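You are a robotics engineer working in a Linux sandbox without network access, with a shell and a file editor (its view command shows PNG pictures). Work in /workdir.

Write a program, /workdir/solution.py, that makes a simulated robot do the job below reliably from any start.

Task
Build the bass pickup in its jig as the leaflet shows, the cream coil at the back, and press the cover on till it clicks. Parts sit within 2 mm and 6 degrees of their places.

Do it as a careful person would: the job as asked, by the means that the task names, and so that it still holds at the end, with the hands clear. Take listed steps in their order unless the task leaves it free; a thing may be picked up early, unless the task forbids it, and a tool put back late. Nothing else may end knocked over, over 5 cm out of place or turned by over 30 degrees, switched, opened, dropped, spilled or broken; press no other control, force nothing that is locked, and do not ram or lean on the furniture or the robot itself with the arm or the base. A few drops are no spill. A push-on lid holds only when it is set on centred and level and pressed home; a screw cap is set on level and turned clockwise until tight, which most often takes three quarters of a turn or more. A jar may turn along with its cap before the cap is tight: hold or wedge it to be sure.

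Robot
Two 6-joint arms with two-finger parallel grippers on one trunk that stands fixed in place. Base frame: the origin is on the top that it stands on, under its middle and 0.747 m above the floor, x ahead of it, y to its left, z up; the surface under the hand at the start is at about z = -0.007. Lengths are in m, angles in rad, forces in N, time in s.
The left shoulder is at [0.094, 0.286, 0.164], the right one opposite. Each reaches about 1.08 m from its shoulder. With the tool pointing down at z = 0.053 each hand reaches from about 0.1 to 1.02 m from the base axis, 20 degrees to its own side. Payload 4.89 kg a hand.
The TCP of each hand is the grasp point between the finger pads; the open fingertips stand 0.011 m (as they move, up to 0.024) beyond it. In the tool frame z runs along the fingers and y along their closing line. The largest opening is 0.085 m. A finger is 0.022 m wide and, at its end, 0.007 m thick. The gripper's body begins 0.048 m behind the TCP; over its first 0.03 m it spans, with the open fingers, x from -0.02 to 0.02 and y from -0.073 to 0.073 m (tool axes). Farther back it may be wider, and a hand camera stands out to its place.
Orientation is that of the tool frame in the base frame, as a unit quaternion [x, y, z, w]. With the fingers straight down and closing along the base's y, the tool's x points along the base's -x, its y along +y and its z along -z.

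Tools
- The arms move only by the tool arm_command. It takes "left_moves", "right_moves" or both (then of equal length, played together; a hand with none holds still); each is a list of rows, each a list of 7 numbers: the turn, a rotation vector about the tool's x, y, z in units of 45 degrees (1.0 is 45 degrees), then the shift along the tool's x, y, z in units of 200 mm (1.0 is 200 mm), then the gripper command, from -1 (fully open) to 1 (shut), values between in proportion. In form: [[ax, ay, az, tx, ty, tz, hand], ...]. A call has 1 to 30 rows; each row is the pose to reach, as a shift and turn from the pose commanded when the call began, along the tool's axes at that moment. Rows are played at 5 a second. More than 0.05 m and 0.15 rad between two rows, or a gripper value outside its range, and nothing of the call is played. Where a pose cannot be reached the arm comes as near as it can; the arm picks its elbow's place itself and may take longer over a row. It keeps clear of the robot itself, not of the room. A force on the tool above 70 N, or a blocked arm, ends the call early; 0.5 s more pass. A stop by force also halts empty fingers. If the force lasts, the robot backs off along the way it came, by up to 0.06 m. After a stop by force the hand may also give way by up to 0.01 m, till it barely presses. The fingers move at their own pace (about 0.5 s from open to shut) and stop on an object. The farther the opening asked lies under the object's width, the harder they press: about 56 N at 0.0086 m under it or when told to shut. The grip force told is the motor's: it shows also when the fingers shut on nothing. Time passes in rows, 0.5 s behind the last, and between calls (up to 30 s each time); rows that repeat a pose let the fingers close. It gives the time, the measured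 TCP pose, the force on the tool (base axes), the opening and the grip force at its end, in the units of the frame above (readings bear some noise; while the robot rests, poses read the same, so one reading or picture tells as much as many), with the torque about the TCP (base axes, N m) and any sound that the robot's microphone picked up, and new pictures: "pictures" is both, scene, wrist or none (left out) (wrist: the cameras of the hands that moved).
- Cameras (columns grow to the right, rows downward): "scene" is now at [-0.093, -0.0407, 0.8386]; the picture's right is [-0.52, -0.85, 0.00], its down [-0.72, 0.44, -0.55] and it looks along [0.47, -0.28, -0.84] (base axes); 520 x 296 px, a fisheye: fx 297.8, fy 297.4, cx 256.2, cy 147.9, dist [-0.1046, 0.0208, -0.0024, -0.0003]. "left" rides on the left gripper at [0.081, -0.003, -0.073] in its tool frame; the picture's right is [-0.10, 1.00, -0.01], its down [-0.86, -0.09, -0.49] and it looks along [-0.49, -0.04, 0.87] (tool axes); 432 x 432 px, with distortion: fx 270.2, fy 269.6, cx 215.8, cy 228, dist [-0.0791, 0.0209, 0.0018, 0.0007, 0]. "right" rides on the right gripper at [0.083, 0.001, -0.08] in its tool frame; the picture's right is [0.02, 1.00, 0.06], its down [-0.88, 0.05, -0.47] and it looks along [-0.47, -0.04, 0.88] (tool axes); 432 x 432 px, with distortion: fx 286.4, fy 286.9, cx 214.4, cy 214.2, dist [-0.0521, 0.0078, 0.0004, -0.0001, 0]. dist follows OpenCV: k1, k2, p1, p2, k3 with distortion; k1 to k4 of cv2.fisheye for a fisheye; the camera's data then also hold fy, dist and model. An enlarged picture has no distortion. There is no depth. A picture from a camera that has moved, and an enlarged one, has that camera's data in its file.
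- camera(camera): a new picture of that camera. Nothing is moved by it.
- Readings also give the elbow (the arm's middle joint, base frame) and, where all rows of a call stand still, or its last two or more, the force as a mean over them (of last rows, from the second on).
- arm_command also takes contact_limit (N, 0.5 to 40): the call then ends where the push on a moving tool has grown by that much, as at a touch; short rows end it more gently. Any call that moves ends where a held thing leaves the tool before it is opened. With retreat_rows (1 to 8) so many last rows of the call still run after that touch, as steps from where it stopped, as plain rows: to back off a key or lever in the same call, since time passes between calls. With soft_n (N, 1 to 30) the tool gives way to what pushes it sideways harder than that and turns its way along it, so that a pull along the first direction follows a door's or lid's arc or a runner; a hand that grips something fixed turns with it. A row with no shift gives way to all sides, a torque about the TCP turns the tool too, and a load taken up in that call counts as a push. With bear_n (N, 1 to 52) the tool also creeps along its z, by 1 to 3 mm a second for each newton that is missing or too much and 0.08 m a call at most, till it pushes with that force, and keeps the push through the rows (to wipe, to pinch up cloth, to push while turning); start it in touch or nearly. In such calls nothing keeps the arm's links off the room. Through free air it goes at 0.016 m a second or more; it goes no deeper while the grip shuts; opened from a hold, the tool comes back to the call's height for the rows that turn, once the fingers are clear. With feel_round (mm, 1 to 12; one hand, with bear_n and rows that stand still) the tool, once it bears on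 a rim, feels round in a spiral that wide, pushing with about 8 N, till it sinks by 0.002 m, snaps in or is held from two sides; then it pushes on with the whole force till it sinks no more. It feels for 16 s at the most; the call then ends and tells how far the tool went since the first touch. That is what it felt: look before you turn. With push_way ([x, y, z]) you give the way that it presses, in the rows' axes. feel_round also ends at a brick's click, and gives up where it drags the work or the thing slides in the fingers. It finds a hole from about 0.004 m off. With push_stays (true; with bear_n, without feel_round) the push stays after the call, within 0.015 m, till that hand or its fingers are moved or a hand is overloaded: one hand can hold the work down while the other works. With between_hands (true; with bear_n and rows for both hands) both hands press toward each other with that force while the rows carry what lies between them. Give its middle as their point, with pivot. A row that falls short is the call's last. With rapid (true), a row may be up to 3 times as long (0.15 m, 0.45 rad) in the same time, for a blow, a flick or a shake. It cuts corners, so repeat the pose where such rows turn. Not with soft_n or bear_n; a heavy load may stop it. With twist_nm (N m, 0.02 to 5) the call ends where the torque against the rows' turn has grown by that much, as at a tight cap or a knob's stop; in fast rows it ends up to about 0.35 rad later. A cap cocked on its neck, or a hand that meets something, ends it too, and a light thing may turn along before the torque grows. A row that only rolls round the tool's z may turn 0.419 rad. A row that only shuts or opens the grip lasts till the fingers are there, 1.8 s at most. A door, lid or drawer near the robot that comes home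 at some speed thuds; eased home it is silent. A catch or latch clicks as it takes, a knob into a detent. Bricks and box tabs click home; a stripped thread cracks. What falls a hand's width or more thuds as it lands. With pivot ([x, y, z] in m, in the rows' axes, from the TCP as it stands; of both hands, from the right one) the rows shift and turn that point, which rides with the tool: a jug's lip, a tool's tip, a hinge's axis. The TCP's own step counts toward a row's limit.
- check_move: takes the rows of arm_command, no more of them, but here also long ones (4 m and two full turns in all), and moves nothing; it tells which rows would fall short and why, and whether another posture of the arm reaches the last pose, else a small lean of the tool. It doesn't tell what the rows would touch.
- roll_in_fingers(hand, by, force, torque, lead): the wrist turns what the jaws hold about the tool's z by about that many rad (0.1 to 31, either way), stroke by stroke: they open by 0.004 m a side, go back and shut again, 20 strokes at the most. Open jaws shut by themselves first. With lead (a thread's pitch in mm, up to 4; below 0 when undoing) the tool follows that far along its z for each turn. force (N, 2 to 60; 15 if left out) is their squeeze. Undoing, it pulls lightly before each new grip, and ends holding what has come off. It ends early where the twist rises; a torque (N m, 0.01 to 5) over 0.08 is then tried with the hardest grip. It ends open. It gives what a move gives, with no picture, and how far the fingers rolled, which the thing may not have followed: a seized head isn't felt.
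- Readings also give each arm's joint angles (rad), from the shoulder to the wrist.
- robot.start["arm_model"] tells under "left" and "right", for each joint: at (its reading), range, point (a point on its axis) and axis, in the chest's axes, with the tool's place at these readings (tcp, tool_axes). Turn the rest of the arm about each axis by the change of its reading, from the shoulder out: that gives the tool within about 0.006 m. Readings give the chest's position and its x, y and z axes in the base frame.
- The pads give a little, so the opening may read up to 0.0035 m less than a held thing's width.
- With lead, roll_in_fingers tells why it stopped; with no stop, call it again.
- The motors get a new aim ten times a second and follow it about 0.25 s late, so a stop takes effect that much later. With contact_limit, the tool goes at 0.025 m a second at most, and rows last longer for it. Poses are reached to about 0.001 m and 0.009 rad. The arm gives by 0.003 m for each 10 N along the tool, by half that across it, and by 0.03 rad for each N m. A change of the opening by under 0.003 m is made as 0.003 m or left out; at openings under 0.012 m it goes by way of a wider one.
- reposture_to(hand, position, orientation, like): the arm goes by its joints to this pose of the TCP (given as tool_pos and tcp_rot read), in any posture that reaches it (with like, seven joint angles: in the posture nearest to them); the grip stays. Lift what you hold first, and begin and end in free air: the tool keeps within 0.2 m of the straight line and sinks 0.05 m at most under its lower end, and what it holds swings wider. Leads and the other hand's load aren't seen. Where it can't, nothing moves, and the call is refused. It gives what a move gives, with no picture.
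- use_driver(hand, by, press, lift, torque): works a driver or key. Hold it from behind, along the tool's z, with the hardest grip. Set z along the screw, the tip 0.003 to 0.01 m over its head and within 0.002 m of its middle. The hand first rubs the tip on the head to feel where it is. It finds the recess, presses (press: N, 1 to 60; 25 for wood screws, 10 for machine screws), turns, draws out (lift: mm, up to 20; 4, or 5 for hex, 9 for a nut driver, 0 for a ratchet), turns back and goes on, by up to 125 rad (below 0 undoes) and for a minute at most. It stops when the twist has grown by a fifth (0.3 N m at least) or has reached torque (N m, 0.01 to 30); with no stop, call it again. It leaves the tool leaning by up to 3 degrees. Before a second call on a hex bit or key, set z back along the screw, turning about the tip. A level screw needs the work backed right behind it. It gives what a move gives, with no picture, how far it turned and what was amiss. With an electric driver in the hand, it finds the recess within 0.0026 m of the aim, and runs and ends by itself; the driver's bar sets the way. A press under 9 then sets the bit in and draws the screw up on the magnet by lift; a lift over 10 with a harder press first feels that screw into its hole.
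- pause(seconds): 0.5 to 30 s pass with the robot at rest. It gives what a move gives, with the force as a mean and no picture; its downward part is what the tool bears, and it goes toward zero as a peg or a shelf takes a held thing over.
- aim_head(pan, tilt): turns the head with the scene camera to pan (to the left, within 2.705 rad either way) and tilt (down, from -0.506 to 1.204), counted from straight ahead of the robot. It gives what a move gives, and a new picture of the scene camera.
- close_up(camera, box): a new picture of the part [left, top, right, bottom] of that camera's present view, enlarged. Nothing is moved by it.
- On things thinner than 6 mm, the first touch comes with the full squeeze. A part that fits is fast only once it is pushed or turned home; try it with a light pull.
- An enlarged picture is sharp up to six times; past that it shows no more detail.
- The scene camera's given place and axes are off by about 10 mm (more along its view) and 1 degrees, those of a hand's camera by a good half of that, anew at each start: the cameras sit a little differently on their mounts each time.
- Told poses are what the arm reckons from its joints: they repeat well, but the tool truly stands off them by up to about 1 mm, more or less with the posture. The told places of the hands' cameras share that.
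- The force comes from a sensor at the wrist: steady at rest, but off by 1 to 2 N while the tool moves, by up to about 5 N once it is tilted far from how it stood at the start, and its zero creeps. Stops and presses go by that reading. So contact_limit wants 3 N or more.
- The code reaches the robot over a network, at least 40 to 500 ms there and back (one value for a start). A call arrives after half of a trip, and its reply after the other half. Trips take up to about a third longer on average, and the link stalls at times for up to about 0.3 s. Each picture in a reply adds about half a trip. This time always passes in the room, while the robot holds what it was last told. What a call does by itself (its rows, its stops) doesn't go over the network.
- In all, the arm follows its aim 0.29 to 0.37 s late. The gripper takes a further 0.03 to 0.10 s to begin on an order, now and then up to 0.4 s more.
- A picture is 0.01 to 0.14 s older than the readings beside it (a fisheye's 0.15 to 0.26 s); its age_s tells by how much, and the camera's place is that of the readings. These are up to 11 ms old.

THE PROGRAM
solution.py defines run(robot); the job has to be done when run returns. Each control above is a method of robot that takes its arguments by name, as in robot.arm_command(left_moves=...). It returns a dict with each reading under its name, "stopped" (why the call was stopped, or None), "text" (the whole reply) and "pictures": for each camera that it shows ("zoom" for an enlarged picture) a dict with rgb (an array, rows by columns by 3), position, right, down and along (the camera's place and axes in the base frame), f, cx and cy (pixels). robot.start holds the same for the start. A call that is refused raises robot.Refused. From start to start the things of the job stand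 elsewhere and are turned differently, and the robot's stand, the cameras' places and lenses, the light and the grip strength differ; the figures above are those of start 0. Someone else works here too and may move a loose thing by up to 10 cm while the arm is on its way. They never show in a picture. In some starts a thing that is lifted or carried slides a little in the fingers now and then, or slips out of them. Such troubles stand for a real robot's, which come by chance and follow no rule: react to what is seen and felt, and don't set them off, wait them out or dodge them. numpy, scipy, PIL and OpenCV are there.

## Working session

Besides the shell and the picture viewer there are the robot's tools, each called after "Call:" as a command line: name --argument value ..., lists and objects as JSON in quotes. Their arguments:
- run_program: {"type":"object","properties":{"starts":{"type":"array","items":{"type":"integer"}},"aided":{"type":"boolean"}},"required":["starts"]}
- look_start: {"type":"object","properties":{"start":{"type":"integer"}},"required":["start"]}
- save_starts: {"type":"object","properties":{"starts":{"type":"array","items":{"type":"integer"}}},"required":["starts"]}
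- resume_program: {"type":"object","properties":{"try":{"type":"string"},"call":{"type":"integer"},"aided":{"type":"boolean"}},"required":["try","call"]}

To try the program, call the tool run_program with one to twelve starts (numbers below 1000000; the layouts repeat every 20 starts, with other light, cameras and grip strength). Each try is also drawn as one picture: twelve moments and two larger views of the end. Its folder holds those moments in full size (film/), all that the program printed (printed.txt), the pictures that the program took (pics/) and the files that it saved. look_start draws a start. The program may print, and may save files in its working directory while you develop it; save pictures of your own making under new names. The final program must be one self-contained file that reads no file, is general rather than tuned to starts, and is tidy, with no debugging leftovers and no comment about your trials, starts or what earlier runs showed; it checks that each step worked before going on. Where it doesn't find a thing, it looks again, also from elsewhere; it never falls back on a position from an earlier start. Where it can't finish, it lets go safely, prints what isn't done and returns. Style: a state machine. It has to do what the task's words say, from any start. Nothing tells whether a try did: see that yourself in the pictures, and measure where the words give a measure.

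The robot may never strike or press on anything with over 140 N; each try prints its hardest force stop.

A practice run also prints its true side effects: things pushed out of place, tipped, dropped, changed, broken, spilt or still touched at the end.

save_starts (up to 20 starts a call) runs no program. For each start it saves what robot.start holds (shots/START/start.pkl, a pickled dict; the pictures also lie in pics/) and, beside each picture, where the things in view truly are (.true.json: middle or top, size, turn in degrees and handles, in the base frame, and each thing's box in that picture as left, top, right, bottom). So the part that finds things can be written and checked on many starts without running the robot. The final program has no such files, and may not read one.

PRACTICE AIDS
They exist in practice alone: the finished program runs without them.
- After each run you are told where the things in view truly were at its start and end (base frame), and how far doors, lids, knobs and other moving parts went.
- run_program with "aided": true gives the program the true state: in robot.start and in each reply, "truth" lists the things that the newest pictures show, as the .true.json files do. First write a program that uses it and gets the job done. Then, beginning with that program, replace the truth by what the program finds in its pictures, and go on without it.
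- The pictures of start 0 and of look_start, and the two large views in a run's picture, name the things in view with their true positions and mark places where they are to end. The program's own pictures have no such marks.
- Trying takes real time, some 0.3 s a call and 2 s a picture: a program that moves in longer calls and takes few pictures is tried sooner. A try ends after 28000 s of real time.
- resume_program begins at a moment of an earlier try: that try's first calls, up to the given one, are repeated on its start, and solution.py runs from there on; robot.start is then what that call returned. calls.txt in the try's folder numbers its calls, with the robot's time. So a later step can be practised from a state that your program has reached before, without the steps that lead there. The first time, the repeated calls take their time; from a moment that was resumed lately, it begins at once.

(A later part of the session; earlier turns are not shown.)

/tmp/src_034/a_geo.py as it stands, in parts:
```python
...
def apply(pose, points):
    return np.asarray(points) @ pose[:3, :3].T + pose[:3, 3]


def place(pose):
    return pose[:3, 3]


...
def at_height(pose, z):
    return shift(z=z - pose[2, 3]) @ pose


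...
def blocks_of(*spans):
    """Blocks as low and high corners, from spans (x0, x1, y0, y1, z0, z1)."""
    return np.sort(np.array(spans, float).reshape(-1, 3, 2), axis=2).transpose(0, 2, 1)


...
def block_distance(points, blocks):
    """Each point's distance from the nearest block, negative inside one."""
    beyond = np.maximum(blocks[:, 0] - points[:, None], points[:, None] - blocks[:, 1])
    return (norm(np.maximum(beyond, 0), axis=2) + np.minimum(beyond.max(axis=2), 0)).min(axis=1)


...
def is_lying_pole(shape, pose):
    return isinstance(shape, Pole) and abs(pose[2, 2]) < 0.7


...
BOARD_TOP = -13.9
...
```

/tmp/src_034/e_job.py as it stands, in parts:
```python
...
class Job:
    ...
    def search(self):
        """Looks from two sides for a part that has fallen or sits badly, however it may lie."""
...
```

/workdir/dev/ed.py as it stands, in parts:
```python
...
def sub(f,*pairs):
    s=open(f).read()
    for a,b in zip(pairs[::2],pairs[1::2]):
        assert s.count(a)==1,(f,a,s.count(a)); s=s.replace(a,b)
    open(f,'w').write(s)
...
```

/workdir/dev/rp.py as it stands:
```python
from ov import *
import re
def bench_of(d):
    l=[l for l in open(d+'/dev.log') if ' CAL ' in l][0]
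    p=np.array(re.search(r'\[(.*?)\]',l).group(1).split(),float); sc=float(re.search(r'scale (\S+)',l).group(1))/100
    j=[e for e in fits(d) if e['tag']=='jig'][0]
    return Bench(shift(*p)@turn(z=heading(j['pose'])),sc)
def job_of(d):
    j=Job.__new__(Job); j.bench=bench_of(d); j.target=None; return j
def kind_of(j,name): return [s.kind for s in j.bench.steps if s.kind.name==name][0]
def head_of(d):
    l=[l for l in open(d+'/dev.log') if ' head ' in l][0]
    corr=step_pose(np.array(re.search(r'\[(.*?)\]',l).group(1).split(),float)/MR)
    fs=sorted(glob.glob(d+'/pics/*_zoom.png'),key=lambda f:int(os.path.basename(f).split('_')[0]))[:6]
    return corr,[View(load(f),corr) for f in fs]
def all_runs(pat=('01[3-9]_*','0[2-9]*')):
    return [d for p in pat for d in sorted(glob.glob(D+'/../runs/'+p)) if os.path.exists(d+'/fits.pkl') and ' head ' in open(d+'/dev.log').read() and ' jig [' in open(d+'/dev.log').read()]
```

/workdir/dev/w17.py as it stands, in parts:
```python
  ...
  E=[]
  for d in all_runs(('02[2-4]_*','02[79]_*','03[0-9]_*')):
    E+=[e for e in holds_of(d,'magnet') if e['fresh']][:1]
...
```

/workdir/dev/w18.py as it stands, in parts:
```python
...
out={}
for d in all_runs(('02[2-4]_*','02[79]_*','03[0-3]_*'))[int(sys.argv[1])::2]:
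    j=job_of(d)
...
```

View /workdir/pics/m.png

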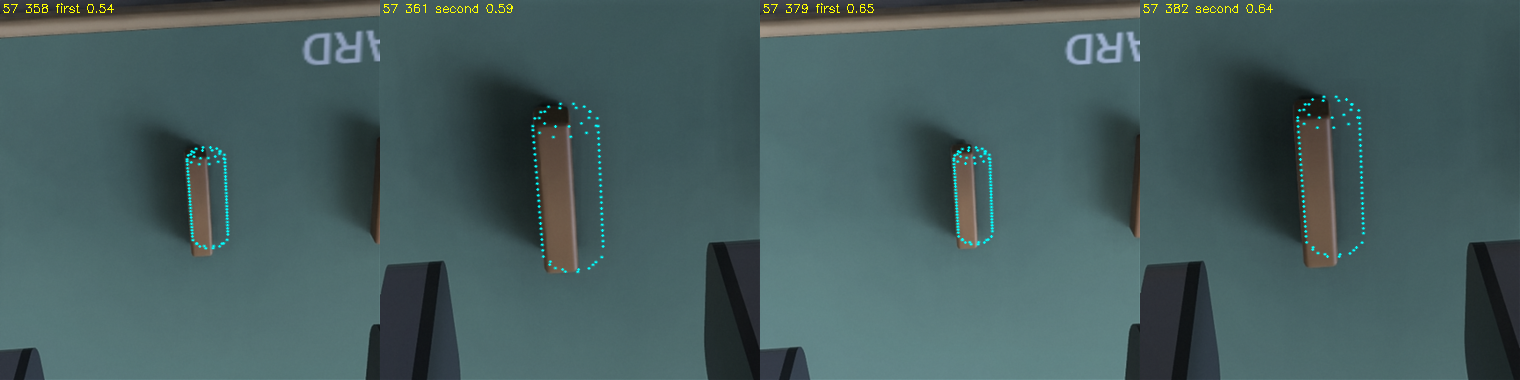

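```bash
cd /workdir/dev; grep "seen pole" ../runs/034_start57/dev.log | sed -E 's/ +/ /g'; cat > w19.py <<'EOF'
from rp import *
for d in all_runs(('02[2-4]_*','02[79]_*','03[0-9]_*')):
    b=bench_of(d); o=[]
    for l in open(d+'/dev.log'):
        m=re.match(r'(\d+) +seen pole \[(.*?)\] (\S+) False (\S+)',l)
        if m and int(m.group(1))<48: o.append('%s %s'%((apply(inv(b.pose),np.array(m.group(2).split(),float))/b.scale).round().astype(int),m.group(4)))
    if o: print(d.split('/')[-1].replace('start',''),re.sub(' +',' ',' '.join(o)),end=' | ')
EOF
python w19.py; grep -n "def is_taken" -A12 src/d_bench.py; grep -n "fixtures" src/*.py
```

```text
43 seen pole [328.51 95.31 20.78] 0.0 True 0.79
43 seen pole [ 40.63 -169.36 8.79] -0.0 True 0.78
43 seen pole [ 60.41 -102.42 8.79] -0.0 True 0.74
43 seen pole [273.4 51.31 20.78] 0.0 True 0.73
43 seen pole [229.66 79.09 20.78] 0.0 True 0.71
43 seen pole [ 169.14 -335.05 8.79] -0.0 True 0.62
43 seen pole [ 340.07 -144.3 20.78] -0.0 True 0.61
43 seen pole [145.48 158.19 13.1 ] 172.85 False 0.58
43 seen pole [143.65 156.84 19.86] 173.01 False 0.58
43 seen pole [ 201.46 -348.09 8.79] -0.0 True 0.54
022_1 [ 163 -131 -21] 0.69 | 022_41 [ 155 -128 -21] 0.66 | 023_61 [ 152 -128 -21] 0.66 | 023_67 [ 296 -106 -9] 0.5 | 024_81 [ 147 -132 -21] 0.71 | 027_121 [ 146 -133 -21] 0.75 | 029_121 [ 146 -133 -21] 0.73 | 032_32 [ 2 -127 -21] 0.66 | 033_52 [ -4 -127 -21] 0.65 | 033_57 [-154 -70 -9] 0.59 [-152 -72 -3] 0.59 | 034_52 [ 0 -127 -21] 0.64 | 034_57 [-154 -70 -9] 0.58 [-152 -71 -3] 0.58 | 034_72 [ -8 -129 -21] 0.62 | 034_77 [-152 -72 -3] 0.46 | 183:    def is_taken(self, seen, things=(), view=None):
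184-        """Whether a sighting lies within a seated part or one of these things, or is only such a pole's gleam."""
185-        top = place(seen.pose) + (0, 0, seen.kind.shape.rise(seen.pose))
186-        for owner in *things, *(Thing(step.kind, self.jig @ step.seat, 1) for step in self.steps if step.done):
187-            points = [place(seen.pose) + (0, 0, 2)]
188-            if view and owner.kind.is_pole and seen.kind.is_pole and seen.upright:
189-                sight = top - place(view.camera)
190-                points.append(top + sight * (owner.pose[2, 3] + owner.kind.shape.rise(owner.pose) - top[2]) / sight[2])
191-            if block_distance(apply(inv(owner.pose), points), owner.kind.shape.blocks).min() < 2.5:
192-                return True
193-        return False
194-
195-    def sightings(self, views, kind, middle, reach, count):
src/d_bench.py:134:        self.fixtures = scale * blocks_of(
src/d_bench.py:154:        self.solids = np.vstack([self.fixtures, shape.blocks])
src/d_bench.py:159:        return [(self.jig, self.assembly.blocks), (self.pose, self.fixtures[2:3] - [[0, 0, 0], [0, 0, 1]])]
```

```bash
cd /workdir/dev; cat > /tmp/e.py <<'EOF'
from ed import *
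sub('d_bench.py','''        self.fixtures = scale * blocks_of(
            (-2000, 2000, -2000, 2000, table - 200, table),
            (-303, 303, -114, 197, table, BOARD_TOP),
            (103.6, 264.6, -57.6, 37.2, table, BOARD_TOP + 7),
            *[(x - 3, x + 3, -80, -52, table, BOARD_TOP + 6.6) for x in (-204.3, -155)])
''','''        tops = scale * blocks_of((-2000, 2000, -2000, 2000, -200, table), (-303, 303, -114, 197, table, BOARD_TOP))
        self.rests = scale * blocks_of(*[(x - 3, x + 3, -80, -52, table, BOARD_TOP + 6.6) for x in (-204.3, -155)])
        self.rack = scale * blocks_of((103.6, 264.6, -57.6, 37.2, table, BOARD_TOP + 7))
        self.fixtures = np.vstack([tops, self.rests, self.rack])
''','self.fixtures[2:3] -','self.rack -','''        """Whether a sighting lies within a seated part or one of these things, or is only such a pole's gleam."""
''','''        """Whether a sighting is only a rest of the magnet, a seated part, one of these things, or a gleam on one."""
        if is_lying_pole(seen.kind.shape, seen.pose):
            if block_distance(place(inv(self.pose) @ at_height(seen.pose, self.board_top))[None], self.rests)[0] < 1.5:
                return True
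''')
EOF
PYTHONPATH=. python /tmp/e.py; grep -n "inserted" src/e_job.py | cut -c1-200; cat > w20.py <<'EOF'
import glob,re,numpy as np
np.set_printoptions(precision=2,suppress=True,linewidth=190)
S={}
for d in sorted(glob.glob('../runs/0[23]*/dev.log')):
    r=d.split('/')[2]
    if r[:3] not in ('022','023','024','027','029','032','033','034'): continue
    o=[]
    for l in open(d):
        if 'STATE' in l:
            w=l.split()
            if w[2]=='grasp': fresh=True; k=w[3]
        m=re.search(r'inserted \[(.*?)\]',l)
        if m:
            a=np.array(m.group(1).split(),float)
            if fresh: S.setdefault((k,r[:3]>'028'),[]).append('REFUSED' in l)
            fresh=False
            if k=='magnet': o.append(str(a))
        m=re.search(r'VERIFY magnet \[(.*?)\]',l)
        if m: o.append('V'+str(np.array(m.group(1).split(),float)[[0,1,5]]))
    if r[:3]>'031': print(r,re.sub(' +',' ',' '.join(o[-5:])))
for k,a in sorted(S.items()): print(k,len(a),sum(a))
EOF
python w20.py
```

```text
713:        note('  inserted', place(inv(self.seat) @ arm.pose @ self.hold), 'REFUSED' * int(short > kind.guided))  # DEV
032_start16 [ 0.42 -0.51 -0.12] V[ 0.45 -0.15 -2.08]
032_start30 [-0.39 0.25 0. ] V[ 0.56 -0.15 -4.22]
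032_start31 [-0.53 0.31 8.72] [0.39 0.12 1.01] V[1.02 0.05 9.24]
032_start32 [-0.18 0.11 -0.19] V[ 0.81 0.09 -1.28]
032_start33 [-0.15 0.93 7.34] [-0.3 0.48 7.24] [ 0.86 -0.74 7.44] [-0.56 0.06 -0.16] V[-0.02 0.4 4.88]
032_start34 [-0.23 0.18 -0.53] V[ 0.55 -0.27 -3.61]
032_start35 [-0.48 0.18 -0.24] V[ 0.32 0.55 -0.74]
032_start37 [-0.47 0.41 9.22] [ 0.19 -0.16 0.24] V[ 0.45 -0.16 9. ]
032_start38 [-0.31 0.9 7.26] [-0.54 0.15 -0.04] V[1.14 0.05 7.09]
032_start39 [ 0.38 -0.25 -0.04] V[ 0.97 -0.4 1.9 ]
033_start36 [-0.06 0.25 -0.03] V[ 0.69 -0.1 1.79]
033_start39 [-0.03 0.2 -0.33] V[ 0.97 -0.05 0.55]
033_start50 [-0.49 -0.72 6.91] [ 0.01 -0.36 0.41] V[ 0.8 -0.36 5.78]
033_start51 [0.17 0.24 7.94] [-0.67 0.26 -0.36] V[-0.46 0.83 5.36]
033_start52 V[ 0.04 0.73 -3.61] [-0.17 0.59 10.33] [-0.6 0.14 11.98] [ 0.61 -0.19 -0.2 ] V[0.23 0.13 3.82]
033_start53 [-0.32 0. -0.26] V[-0.37 0.19 -2.93]
033_start54 [ 0.5 -0.04 0.18] V[0.1 0.07 0.06]
033_start55 [ 0.45 0.12 -0.34] V[0.08 0.51 4. ]
033_start57 [-0.59 -0.01 8.65] [-1.31 0.1 8.74] [-0.8 0.16 8.51] [ 0.2 -0.2 1.42] V[ 0.16 0.17 -7.11]
033_start58 [-0.44 0.04 0.03] V[ 0.46 -0.04 0.87]
034_start52 [-0.23 0.45 5.01] [ 0.44 -0.41 -0.53] V[ 0.48 -0.06 0.78]
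034_start56 [-0.56 0.17 8.01] [-0.66 0.28 7.41] [0.28 0.26 1.61] V[-0.35 0.69 5.43]
034_start57 [-0.28 -0.25 0.04] V[-0.11 0.29 0.02]
034_start59 [ 0.04 0.04 -0.02] V[ 0.8 0.34 -2.4 ]
034_start70 [-0.09 0.85 7.57] [ 0.21 -0.02 -0.23] V[ 0.7 -0.32 0.68]
034_start72 [-0.33 -0.1 -0.39] V[-0.14 0.34 5.79]
034_start75 [ 0.08 0.39 -0.07] V[ 0.57 0.37 -3.03]
034_start77 [-0.05 -0.07 -0.04] V[ 0. 0.11 -0.91]
034_start78 [-0.05 0.18 -0.04] V[ 0.68 -0.09 -0.76]
034_start79 [0.66 0.2 6.96] [-0.23 0.53 7.46] [ 0.54 -0.09 -0.14] V[ 0.41 -0.14 0.27]
('black', False) 40 2
('black', True) 35 1
('cover', False) 39 5
('cover', True) 35 0
('cream', False) 40 1
('cream', True) 35 0
('magnet', False) 44 15
('magnet', True) 36 15
('pole', False) 318 11
('pole', True) 280 3
```

```bash
cd /workdir/dev; cut -d' ' -f4- ../runs/034_start52/calls.txt | sed -E 's/[0-9.]+/N/g' | sort | uniq -c | cut -c1-200; sed -n '55,57p;279,281p' ../runs/034_start52/calls.txt; python build.py final; python lint.py; python build.py; cp -r src /tmp/src_035
```

```text
      1 aim_head
    300 arm_command
     50 check_move
    118 close_up
55 123.2 s arm_command
56 125.0 s arm_command
57 126.9 s arm_command
279 513.9 s arm_command
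280 516.8 s arm_command
281 518.6 s arm_command
1777 lines
undefined set()
1834 lines
```

Call:
run_program --starts '[200,201,202,203,204,205,206,207,208,209]'

```text
start 200: the program ran to its end; ended at 542 s after 396 calls; force stops 0; side effects: none; picture: runs/035_start200/film.png
truly, at the start (base frame, m): bar magnet middle [0.169, 0.219, 0.015], turned -121.0 degrees; cream coil middle [0.229, 0.222, 0.011], turned -87.0 degrees; black coil middle [0.305, 0.167, 0.011], turned -32.0 degrees; pickup cover middle [0.343, -0.011, 0.016], turned -175.0 degrees; blue band t-shirt middle [0.654, 0.458, 0.035], its own corners (two of the hem, then the upper outer ends) [[0.639, 0.569, -0.005], [0.677, 0.442, -0.005], [0.526, 0.545, -0.005], [0.713, 0.533, -0.006]], the middle of its top edge [0.629, 0.331, -0.004], 13% lying open; pickup leaflet middle [0.578, 0.085, 0.126], turned -95.0 degrees
truly, at the end (base frame, m): cream coil middle [0.254, 0.047, 0.032], turned -87.0 degrees; black coil middle [0.232, 0.046, 0.032], turned 93.0 degrees; pole piece middle [0.232, 0.038, 0.03], turned -34.0 degrees; pole piece middle [0.255, 0.039, 0.03], turned -51.0 degrees; pole piece middle [0.231, 0.073, 0.03], turned 177.0 degrees; pole piece middle [0.233, 0.02, 0.03], turned -118.0 degrees; pole piece middle [0.254, 0.056, 0.03], turned 173.0 degrees; pole piece middle [0.232, 0.055, 0.03], turned -147.0 degrees; pole piece middle [0.255, 0.021, 0.03], turned 108.0 degrees; pole piece middle [0.253, 0.074, 0.03], turned -176.0 degrees; pickup cover middle [0.243, 0.047, 0.03], turned 93.0 degrees; pickup base plate middle [0.243, 0.047, 0.023], turned -87.0 degrees; pickup kit board middle [0.284, 0.049, 0.006], turned -87.0 degrees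; pickup leaflet middle [0.578, 0.085, 0.126], turned -95.0 degrees
The pickup is built and its cover has clicked home.

start 201: the program ran to its end; ended at 522 s after 405 calls; force stops 0; side effects: none; picture: runs/035_start201/film.png
truly, at the start (base frame, m): bar magnet middle [0.159, 0.186, 0.016], turned 93.0 degrees; cream coil middle [0.21, 0.139, 0.012], turned -117.0 degrees; black coil middle [0.274, 0.204, 0.012], turned -84.0 degrees; pickup cover middle [0.328, 0.056, 0.018], turned -165.0 degrees; pickup leaflet middle [0.549, 0.075, 0.127], turned -83.0 degrees; blue band t-shirt middle [0.628, 0.448, 0.036], its own corners (two of the hem, then the upper outer ends) [[0.607, 0.558, -0.004], [0.652, 0.433, -0.005], [0.496, 0.528, -0.004], [0.683, 0.525, -0.005]], the middle of its top edge [0.609, 0.32, -0.003], 13% lying open
truly, at the end (base frame, m): cream coil middle [0.246, 0.019, 0.034], turned -85.0 degrees; black coil middle [0.224, 0.017, 0.034], turned -84.0 degrees; pole piece middle [0.248, -0.008, 0.032], turned -49.0 degrees; pole piece middle [0.245, 0.029, 0.032], turned -8.0 degrees; pole piece middle [0.224, 0.008, 0.032], turned -5.0 degrees; pole piece middle [0.244, 0.047, 0.032], turned -134.0 degrees; pole piece middle [0.221, 0.044, 0.032], turned -153.0 degrees; pole piece middle [0.247, 0.011, 0.032], turned -29.0 degrees; pole piece middle [0.227, -0.01, 0.032], turned -5.0 degrees; pole piece middle [0.222, 0.026, 0.032], turned 83.0 degrees; pickup cover middle [0.235, 0.018, 0.032], turned -84.0 degrees; pickup base plate middle [0.235, 0.018, 0.025], turned -84.0 degrees; pickup kit board middle [0.278, 0.022, 0.008], turned -84.0 degrees; pickup leaflet middle [0.549, 0.075, 0.127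], turned -83.0 degrees
The pickup is built and its cover has clicked home.

start 202: the program ran to its end; ended at 597 s after 389 calls; force stops 0; side effects: none; picture: runs/035_start202/film.png
truly, at the start (base frame, m): bar magnet middle [0.253, 0.156, 0.021], turned 87.0 degrees; cream coil middle [0.316, 0.152, 0.017], turned -93.0 degrees; black coil middle [0.418, 0.055, 0.017], turned 113.0 degrees; pole piece middle [0.477, -0.19, 0.022], turned -7.0 degrees; pole piece middle [0.415, -0.171, 0.022], turned -33.0 degrees; pickup cover middle [0.45, -0.087, 0.022], turned 88.0 degrees; pickup leaflet middle [0.631, -0.051, 0.131], turned -93.0 degrees; blue band t-shirt middle [0.766, 0.332, 0.04], its own corners (two of the hem, then the upper outer ends) [[0.763, 0.445, 0.0], [0.787, 0.314, 0.0], [0.648, 0.432, 0.0], [0.832, 0.401, -0.001]], the middle of its top edge [0.727, 0.209, 0.001], 13% lying open; pickup kit board middle [0.354, -0.035, 0.012], turned -93.0 degrees; pickup base plate middle [0.311, -0.032, 0.03], turned -93.0 degrees
truly, at the end (base frame, m): cream coil middle [0.323, -0.033, 0.039], turned -93.0 degrees; black coil middle [0.3, -0.032, 0.039], turned 87.0 degrees; pole piece middle [0.321, -0.061, 0.037], turned -61.0 degrees; pole piece middle [0.322, -0.042, 0.037], turned -34.0 degrees; pole piece middle [0.3, -0.023, 0.037], turned -14.0 degrees; pole piece middle [0.3, -0.042, 0.037], turned 33.0 degrees; pole piece middle [0.298, -0.059, 0.037], turned 145.0 degrees; pole piece middle [0.323, -0.024, 0.037], turned 65.0 degrees; pole piece middle [0.324, -0.005, 0.037], turned 32.0 degrees; pole piece middle [0.301, -0.004, 0.037], turned -124.0 degrees; pickup cover middle [0.311, -0.033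, 0.036], turned 87.0 degrees; pickup base plate middle [0.311, -0.033, 0.03], turned -93.0 degrees; pickup kit board middle [0.354, -0.035, 0.012], turned -93.0 degrees; pickup leaflet middle [0.631, -0.051, 0.131], turned -93.0 degrees
The pickup is built and its cover has clicked home.

start 203: the program ran to its end; ended at 572 s after 521 calls; force stops 0; side effects: none; picture: runs/035_start203/film.png
truly, at the start (base frame, m): bar magnet middle [0.226, 0.191, 0.017], turned -103.0 degrees; cream coil middle [0.231, 0.129, 0.013], turned -145.0 degrees; black coil middle [0.336, 0.174, 0.013], turned -97.0 degrees; pole piece middle [0.435, -0.036, 0.019], turned 127.0 degrees; pole piece middle [0.459, 0.073, 0.019], turned -23.0 degrees; pickup cover middle [0.361, 0.013, 0.018], turned -159.0 degrees; blue band t-shirt middle [0.734, 0.339, 0.037], its own corners (two of the hem, then the upper outer ends) [[0.738, 0.451, -0.003], [0.754, 0.32, -0.003], [0.622, 0.446, -0.003], [0.805, 0.403, -0.004]], the middle of its top edge [0.688, 0.218, -0.002], 13% lying open; pickup leaflet middle [0.584, -0.018, 0.128], turned -96.0 degrees; folded band t-shirt middle [1.014, 0.356, 0.025], turned 174.0 degrees; folded band t-shirt middle [1.006, 0.35, 0.004], turned 172.0 degrees
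truly, at the end (base frame, m): cream coil middle [0.27, 0.001, 0.034], turned -97.0 degrees; black coil middle [0.248, 0.004, 0.034], turned -97.0 degrees; pole piece middle [0.267, -0.025, 0.032], turned 137.0 degrees; pole piece middle [0.249, 0.013, 0.032], turned 59.0 degrees; pole piece middle [0.269, -0.007, 0.032], turned 4.0 degrees; pole piece middle [0.271, 0.01, 0.032], turned 138.0 degrees; pole piece middle [0.251, 0.031, 0.032], turned 74.0 degrees; pole piece middle [0.273, 0.028, 0.032], turned 119.0 degrees; pole piece middle [0.247, -0.005, 0.032], turned -88.0 degrees; pole piece middle [0.245, -0.022, 0.032], turned 28.0 degrees; pickup cover middle [0.259, 0.002, 0.032], turned 83.0 degrees; pickup base plate middle [0.259, 0.002, 0.026], turned -97.0 degrees; pickup kit board middle [0.301, -0.002, 0.009], turned -97.0 degrees; pickup leaflet middle [0.584, -0.018, 0.128], turned -96.0 degrees
The pickup is built and its cover has clicked home.

start 204: the program ran to its end; ended at 536 s after 413 calls; force stops 0; side effects: none; picture: runs/035_start204/film.png
truly, at the start (base frame, m): bar magnet middle [0.136, 0.219, 0.013], turned -84.0 degrees; cream coil middle [0.198, 0.225, 0.01], turned -84.0 degrees; black coil middle [0.259, 0.231, 0.01], turned -84.0 degrees; pickup cover middle [0.331, 0.038, 0.015], turned 174.0 degrees; blue band t-shirt middle [0.612, 0.476, 0.033], its own corners (two of the hem, then the upper outer ends) [[0.592, 0.587, -0.007], [0.636, 0.462, -0.007], [0.48, 0.556, -0.007], [0.667, 0.554, -0.007]], the middle of its top edge [0.594, 0.348, -0.005], 13% lying open; pickup leaflet middle [0.539, 0.077, 0.124], turned -84.0 degrees
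truly, at the end (base frame, m): cream coil middle [0.231, 0.047, 0.031], turned -84.0 degrees; black coil middle [0.208, 0.045, 0.031], turned -84.0 degrees; pole piece middle [0.23, 0.056, 0.029], turned 51.0 degrees; pole piece middle [0.21, 0.035, 0.029], turned -164.0 degrees; pole piece middle [0.229, 0.074, 0.029], turned 152.0 degrees; pole piece middle [0.232, 0.038, 0.029], turned 86.0 degrees; pole piece middle [0.211, 0.018, 0.029], turned 172.0 degrees; pole piece middle [0.206, 0.071, 0.029], turned 89.0 degrees; pole piece middle [0.234, 0.02, 0.029], turned -29.0 degrees; pole piece middle [0.208, 0.054, 0.029], turned 160.0 degrees; pickup cover middle [0.22, 0.045, 0.029], turned 96.0 degrees; pickup base plate middle [0.22, 0.045, 0.022], turned -84.0 degrees; pickup kit board middle [0.263, 0.05, 0.005], turned -84.0 degrees; pickup leaflet middle [0.539, 0.077, 0.124], turned -84.0 degrees
The pickup is built and its cover has clicked home.

start 205: the program ran to its end; ended at 556 s after 396 calls; force stops 0; side effects: none; picture: runs/035_start205/film.png
truly, at the start (base frame, m): bar magnet middle [0.218, 0.118, 0.014], turned -84.0 degrees; cream coil middle [0.288, 0.056, 0.011], turned 90.0 degrees; black coil middle [0.393, 0.067, 0.011], turned -57.0 degrees; pole piece middle [0.457, -0.202, 0.016], turned -71.0 degrees; pole piece middle [0.446, -0.154, 0.016], turned -13.0 degrees; pole piece middle [0.39, -0.159, 0.016], turned -153.0 degrees; pickup cover middle [0.456, -0.018, 0.016], turned -73.0 degrees; pickup leaflet middle [0.626, -0.01, 0.125], turned -83.0 degrees; pickup kit board middle [0.346, -0.048, 0.006], turned -84.0 degrees; pickup base plate middle [0.304, -0.053, 0.023], turned -84.0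 degrees
truly, at the end (base frame, m): cream coil middle [0.315, -0.052, 0.032], turned 96.0 degrees; black coil middle [0.293, -0.054, 0.032], turned -84.0 degrees; pole piece middle [0.296, -0.081, 0.03], turned 153.0 degrees; pole piece middle [0.318, -0.079, 0.03], turned 16.0 degrees; pole piece middle [0.292, -0.045, 0.03], turned 70.0 degrees; pole piece middle [0.312, -0.026, 0.03], turned 16.0 degrees; pole piece middle [0.314, -0.044, 0.03], turned -87.0 degrees; pole piece middle [0.294, -0.064, 0.03], turned -140.0 degrees; pole piece middle [0.316, -0.062, 0.03], turned 66.0 degrees; pole piece middle [0.29, -0.028, 0.03], turned -72.0 degrees; pickup cover middle [0.304, -0.053, 0.03], turned -83.0 degrees; pickup base plate middle [0.304, -0.053, 0.023], turned -84.0 degrees; pickup kit board middle [0.346, -0.048, 0.006], turned -84.0 degrees; pickup leaflet middle [0.626, -0.01, 0.125], turned -83.0 degrees
The pickup is built and its cover has clicked home.

start 206: the program ran to its end; ended at 463 s after 353 calls; force stops 0; side effects: none; picture: runs/035_start206/film.png
truly, at the start (base frame, m): bar magnet middle [0.225, 0.252, 0.02], turned -84.0 degrees; cream coil middle [0.289, 0.259, 0.016], turned -84.0 degrees; black coil middle [0.364, 0.198, 0.016], turned 71.0 degrees; pole piece middle [0.438, -0.075, 0.022], turned -41.0 degrees; pole piece middle [0.471, -0.05, 0.022], turned 64.0 degrees; pole piece middle [0.515, 0.085, 0.022], turned 63.0 degrees; pole piece middle [0.377, -0.069, 0.022], turned 80.0 degrees; pickup cover middle [0.437, 0.095, 0.022], turned 38.0 degrees; pickup leaflet middle [0.634, 0.107, 0.13], turned -84.0 degrees; pickup kit board middle [0.357, 0.078, 0.011], turned -84.0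 degrees; pickup base plate middle [0.313, 0.073, 0.029], turned -84.0 degrees; blue band t-shirt middle [0.704, 0.506, 0.039], its own corners (two of the hem, then the upper outer ends) [[0.684, 0.617, -0.001], [0.729, 0.492, -0.001], [0.572, 0.586, -0.001], [0.759, 0.584, -0.002]], the middle of its top edge [0.687, 0.378, 0.0], 13% lying open
truly, at the end (base frame, m): cream coil middle [0.326, 0.075, 0.038], turned -84.0 degrees; black coil middle [0.302, 0.073, 0.038], turned 96.0 degrees; pole piece middle [0.325, 0.084, 0.036], turned 22.0 degrees; pole piece middle [0.323, 0.103, 0.036], turned 130.0 degrees; pole piece middle [0.304, 0.063, 0.036], turned -108.0 degrees; pole piece middle [0.3, 0.1, 0.036], turned -65.0 degrees; pole piece middle [0.329, 0.047, 0.036], turned -3.0 degrees; pole piece middle [0.306, 0.045, 0.036], turned 129.0 degrees; pole piece middle [0.327, 0.065, 0.036], turned -70.0 degrees; pole piece middle [0.302, 0.081, 0.036], turned 148.0 degrees; pickup cover middle [0.314, 0.074, 0.036], turned 96.0 degrees; pickup base plate middle [0.314, 0.074, 0.029], turned -84.0 degrees; pickup kit board middle [0.357, 0.078, 0.011], turned -84.0 degrees; pickup leaflet middle [0.634, 0.107, 0.13], turned -84.0 degrees
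The pickup is built and its cover has clicked home.

start 207: the program ran to its end; ended at 563 s after 386 calls; force stops 0; side effects: none; picture: runs/035_start207/film.png
truly, at the start (base frame, m): bar magnet middle [0.273, 0.193, 0.016], turned -95.0 degrees; cream coil middle [0.334, 0.187, 0.012], turned -95.0 degrees; black coil middle [0.391, 0.13, 0.012], turned -55.0 degrees; pole piece middle [0.375, -0.095, 0.018], turned 89.0 degrees; pickup cover middle [0.462, 0.041, 0.018], turned 3.0 degrees; pickup leaflet middle [0.64, -0.021, 0.127], turned -95.0 degrees; pickup kit board middle [0.364, 0.005, 0.008], turned -95.0 degrees; pickup base plate middle [0.322, 0.009, 0.025], turned -95.0 degrees; blue band t-shirt middle [0.788, 0.357, 0.036], its own corners (two of the hem, then the upper outer ends) [[0.79, 0.469, -0.004], [0.809, 0.338, -0.004], [0.674, 0.461, -0.004], [0.857, 0.422, -0.004]], the middle of its top edge [0.746, 0.234, -0.002], 13% lying open
truly, at the end (base frame, m): cream coil middle [0.333, 0.008, 0.034], turned -96.0 degrees; black coil middle [0.311, 0.01, 0.034], turned -96.0 degrees; pole piece middle [0.331, -0.019, 0.031], turned 41.0 degrees; pole piece middle [0.308, -0.017, 0.031], turned -123.0 degrees; pole piece middle [0.312, 0.019, 0.031], turned 34.0 degrees; pole piece middle [0.313, 0.036, 0.031], turned 162.0 degrees; pole piece middle [0.334, 0.016, 0.031], turned 50.0 degrees; pole piece middle [0.332, -0.001, 0.031], turned 38.0 degrees; pole piece middle [0.336, 0.034, 0.031], turned -48.0 degrees; pole piece middle [0.31, 0.001, 0.031], turned 175.0 degrees; pickup cover middle [0.322, 0.009, 0.031], turned -95.0 degrees; pickup base plate middle [0.322, 0.009, 0.025], turned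 -96.0 degrees; pickup kit board middle [0.364, 0.005, 0.008], turned -95.0 degrees; pickup leaflet middle [0.64, -0.021, 0.127], turned -95.0 degrees
The pickup is built and its cover has clicked home.

start 208: the program ran to its end; ended at 509 s after 365 calls; force stops 0; side effects: none; picture: runs/035_start208/film.png
truly, at the start (base frame, m): bar magnet middle [0.277, 0.232, 0.022], turned 81.0 degrees; cream coil middle [0.296, 0.16, 0.018], turned -120.0 degrees; black coil middle [0.392, 0.219, 0.018], turned -97.0 degrees; pole piece middle [0.379, -0.023, 0.023], turned -103.0 degrees; pole piece middle [0.362, -0.097, 0.023], turned 162.0 degrees; pickup cover middle [0.427, 0.084, 0.023], turned 66.0 degrees; pickup leaflet middle [0.633, 0.016, 0.132], turned -96.0 degrees; pickup base plate middle [0.311, 0.041, 0.031], turned -97.0 degrees; pickup kit board middle [0.355, 0.035, 0.013], turned -97.0 degrees; blue band t-shirt middle [0.789, 0.376, 0.041], its own corners (two of the hem, then the upper outer ends) [[0.793, 0.488, 0.001], [0.809, 0.356, 0.0], [0.678, 0.483, 0.0], [0.86, 0.44, 0.0]], the middle of its top edge [0.743, 0.255, 0.002], 13% lying open
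truly, at the end (base frame, m): cream coil middle [0.324, 0.04, 0.04], turned -97.0 degrees; black coil middle [0.3, 0.042, 0.04], turned -97.0 degrees; pole piece middle [0.327, 0.067, 0.038], turned 140.0 degrees; pole piece middle [0.297, 0.014, 0.038], turned 68.0 degrees; pole piece middle [0.322, 0.03, 0.038], turned -49.0 degrees; pole piece middle [0.32, 0.012, 0.038], turned -130.0 degrees; pole piece middle [0.303, 0.07, 0.038], turned 73.0 degrees; pole piece middle [0.325, 0.05, 0.038], turned 37.0 degrees; pole piece middle [0.299, 0.033, 0.038], turned -123.0 degrees; pole piece middle [0.301, 0.052, 0.038], turned -147.0 degrees; pickup cover middle [0.312, 0.041, 0.038], turned 83.0 degrees; pickup base plate middle [0.312, 0.041, 0.031], turned -97.0 degrees; pickup kit board middle [0.355, 0.035, 0.013], turned -97.0 degrees; pickup leaflet middle [0.633, 0.016, 0.132], turned -96.0 degrees
The pickup is built and its cover has clicked home.

start 209: the program ran to its end; ended at 774 s after 417 calls; force stops 0; side effects: none; picture: runs/035_start209/film.png
truly, at the start (base frame, m): bar magnet middle [0.251, 0.235, 0.017], turned -96.0 degrees; cream coil middle [0.314, 0.228, 0.013], turned -96.0 degrees; black coil middle [0.386, 0.166, 0.013], turned 57.0 degrees; pickup cover middle [0.407, 0.03, 0.018], turned 138.0 degrees; pickup leaflet middle [0.618, 0.02, 0.127], turned -96.0 degrees; blue band t-shirt middle [0.771, 0.387, 0.036], its own corners (two of the hem, then the upper outer ends) [[0.774, 0.5, -0.004], [0.792, 0.368, -0.004], [0.659, 0.493, -0.004], [0.841, 0.452, -0.004]], the middle of its top edge [0.727, 0.266, -0.002], 13% lying open; pickup kit board middle [0.341, 0.042, 0.008], turned -96.0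 degrees; pickup base plate middle [0.298, 0.046, 0.026], turned -96.0 degrees
truly, at the end (base frame, m): cream coil middle [0.31, 0.044, 0.035], turned -96.0 degrees; black coil middle [0.288, 0.047, 0.035], turned 84.0 degrees; pole piece middle [0.313, 0.072, 0.032], turned -85.0 degrees; pole piece middle [0.288, 0.056, 0.032], turned 72.0 degrees; pole piece middle [0.308, 0.017, 0.032], turned -86.0 degrees; pole piece middle [0.286, 0.038, 0.032], turned 142.0 degrees; pole piece middle [0.309, 0.035, 0.032], turned -128.0 degrees; pole piece middle [0.29, 0.074, 0.032], turned 139.0 degrees; pole piece middle [0.311, 0.053, 0.032], turned 104.0 degrees; pole piece middle [0.284, 0.02, 0.032], turned 96.0 degrees; pickup cover middle [0.299, 0.046, 0.032], turned 84.0 degrees; pickup base plate middle [0.299, 0.046, 0.026], turned -96.0 degrees; pickup kit board middle [0.341, 0.042, 0.008], turned -96.0 degrees; pickup leaflet middle [0.618, 0.02, 0.127], turned -96.0 degrees
The pickup is built and its cover has clicked home.
```

```bash
cd /workdir/dev; python an.py 035 2>&1 | tail -60; grep -n "def dropped" -A25 src/e_job.py
```

```text
200 [ma] 62:ins>insert 65:ins>insert 68:ins>insert 71:FEEL
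201 [bl] 109:gra>pass_o 110:pas>survey 122:sur>choose [po4b] 327:gra>stand_ 341:sta>releas 344:rel>locate
202 
203 [ma] 63:ins>insert 66:ins>insert [po4c] 354:car>droppe 356:dro>search 362:sea>grasp
204 
205 
206 [ma] 63:ins>insert
207 
208 [bl] 109:car>droppe 111:dro>search 117:sea>grasp
209 [bl] 108:gra>droppe 110:dro>search 116:sea>grasp [po3b] 327:car>droppe 329:dro>search 335:sea>grasp
807:    def dropped(self):
808-        """The part has left the fingers."""
809-        self.last_seen = self.arm.pose @ self.hold
810-        self.let_go()
811-        return self.search
812-
813-    def recover(self):
814-        """A call was refused or a fit broke down: frees the hand and takes stock anew."""
815-        if self.bench is None:
816-            return self.find_bench
817-        return self.set_down if self.arm and self.holding() else self.survey
818-
819-    def finish(self):
820-        self.withdraw()
821-        print("The pickup is built and its cover has clicked home.")
822-
823-    def give_up(self):
824-        """Puts down what is held, clears the hand and tells what is left."""
825-        with suppress(self.robot.Refused, ValueError):
826-            if self.arm and self.holding():
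827-                self.set_down()
828-                self.let_go()
829-            self.withdraw()
830-        if self.bench:
831-            print("Not done:", ", ".join(step.name for step in self.bench.steps if not step.done))
832-        else:
```

```bash
cd /workdir/dev; cat build.py; grep -n "print(" src/*.py; wc -l src/*.py
```

```text
import sys,glob,os
d=os.path.dirname(os.path.abspath(__file__))
src=''.join(open(f).read() for f in sorted(glob.glob(d+'/src/[a-z]_*.py')))
if 'final' in sys.argv:
    src=''.join(l for l in src.splitlines(True) if not l.rstrip().endswith('# DEV'))
else:
    src+='''

MR = np.array([1, 1, 1, 1e3, 1e3, 1e3])
np.set_printoptions(precision=2, suppress=True, linewidth=200, legacy='1.25')
class Counting:
    def __init__(s, robot): s.robot, s.calls, s.start, s.Refused = robot, 0, robot.start, robot.Refused
    def __getattr__(s, name):
        def call(**kw):
            r = getattr(s.robot, name)(**kw); s.calls += 1; Counting.n = s.calls
            return r
        return call
def keep(tag, view, shape, scale, pose, mark):
    import pickle
    if not isinstance(shape, str): shape = (shape.edges, shape.blocks)
    with open('fits.pkl', 'ab') as f:
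        pickle.dump(dict(tag=tag, call=view.call, camera=view.camera, screens=view.screens, shape=shape, scale=scale, pose=pose, mark=mark), f)
def note(*a):
    with open('dev.log', 'a') as f:
        print(getattr(Counting, 'n', 0), *[round(float(x), 2) if isinstance(x, (float, np.floating)) else x for x in a], file=f)
'''
    if len(sys.argv)>1: src+=open(sys.argv[1]).read()
open(d+'/../solution.py','w').write(src)
compile(src,'solution.py','exec'); print(len(src.splitlines()),'lines')
src/e_job.py:821:        print("The pickup is built and its cover has clicked home.")
src/e_job.py:831:            print("Not done:", ", ".join(step.name for step in self.bench.steps if not step.done))
src/e_job.py:833:            print("Nothing is done: the jig was not found.")
  260 src/a_geo.py
  267 src/b_vision.py
  179 src/c_arm.py
  271 src/d_bench.py
  838 src/e_job.py
 1815 total
```

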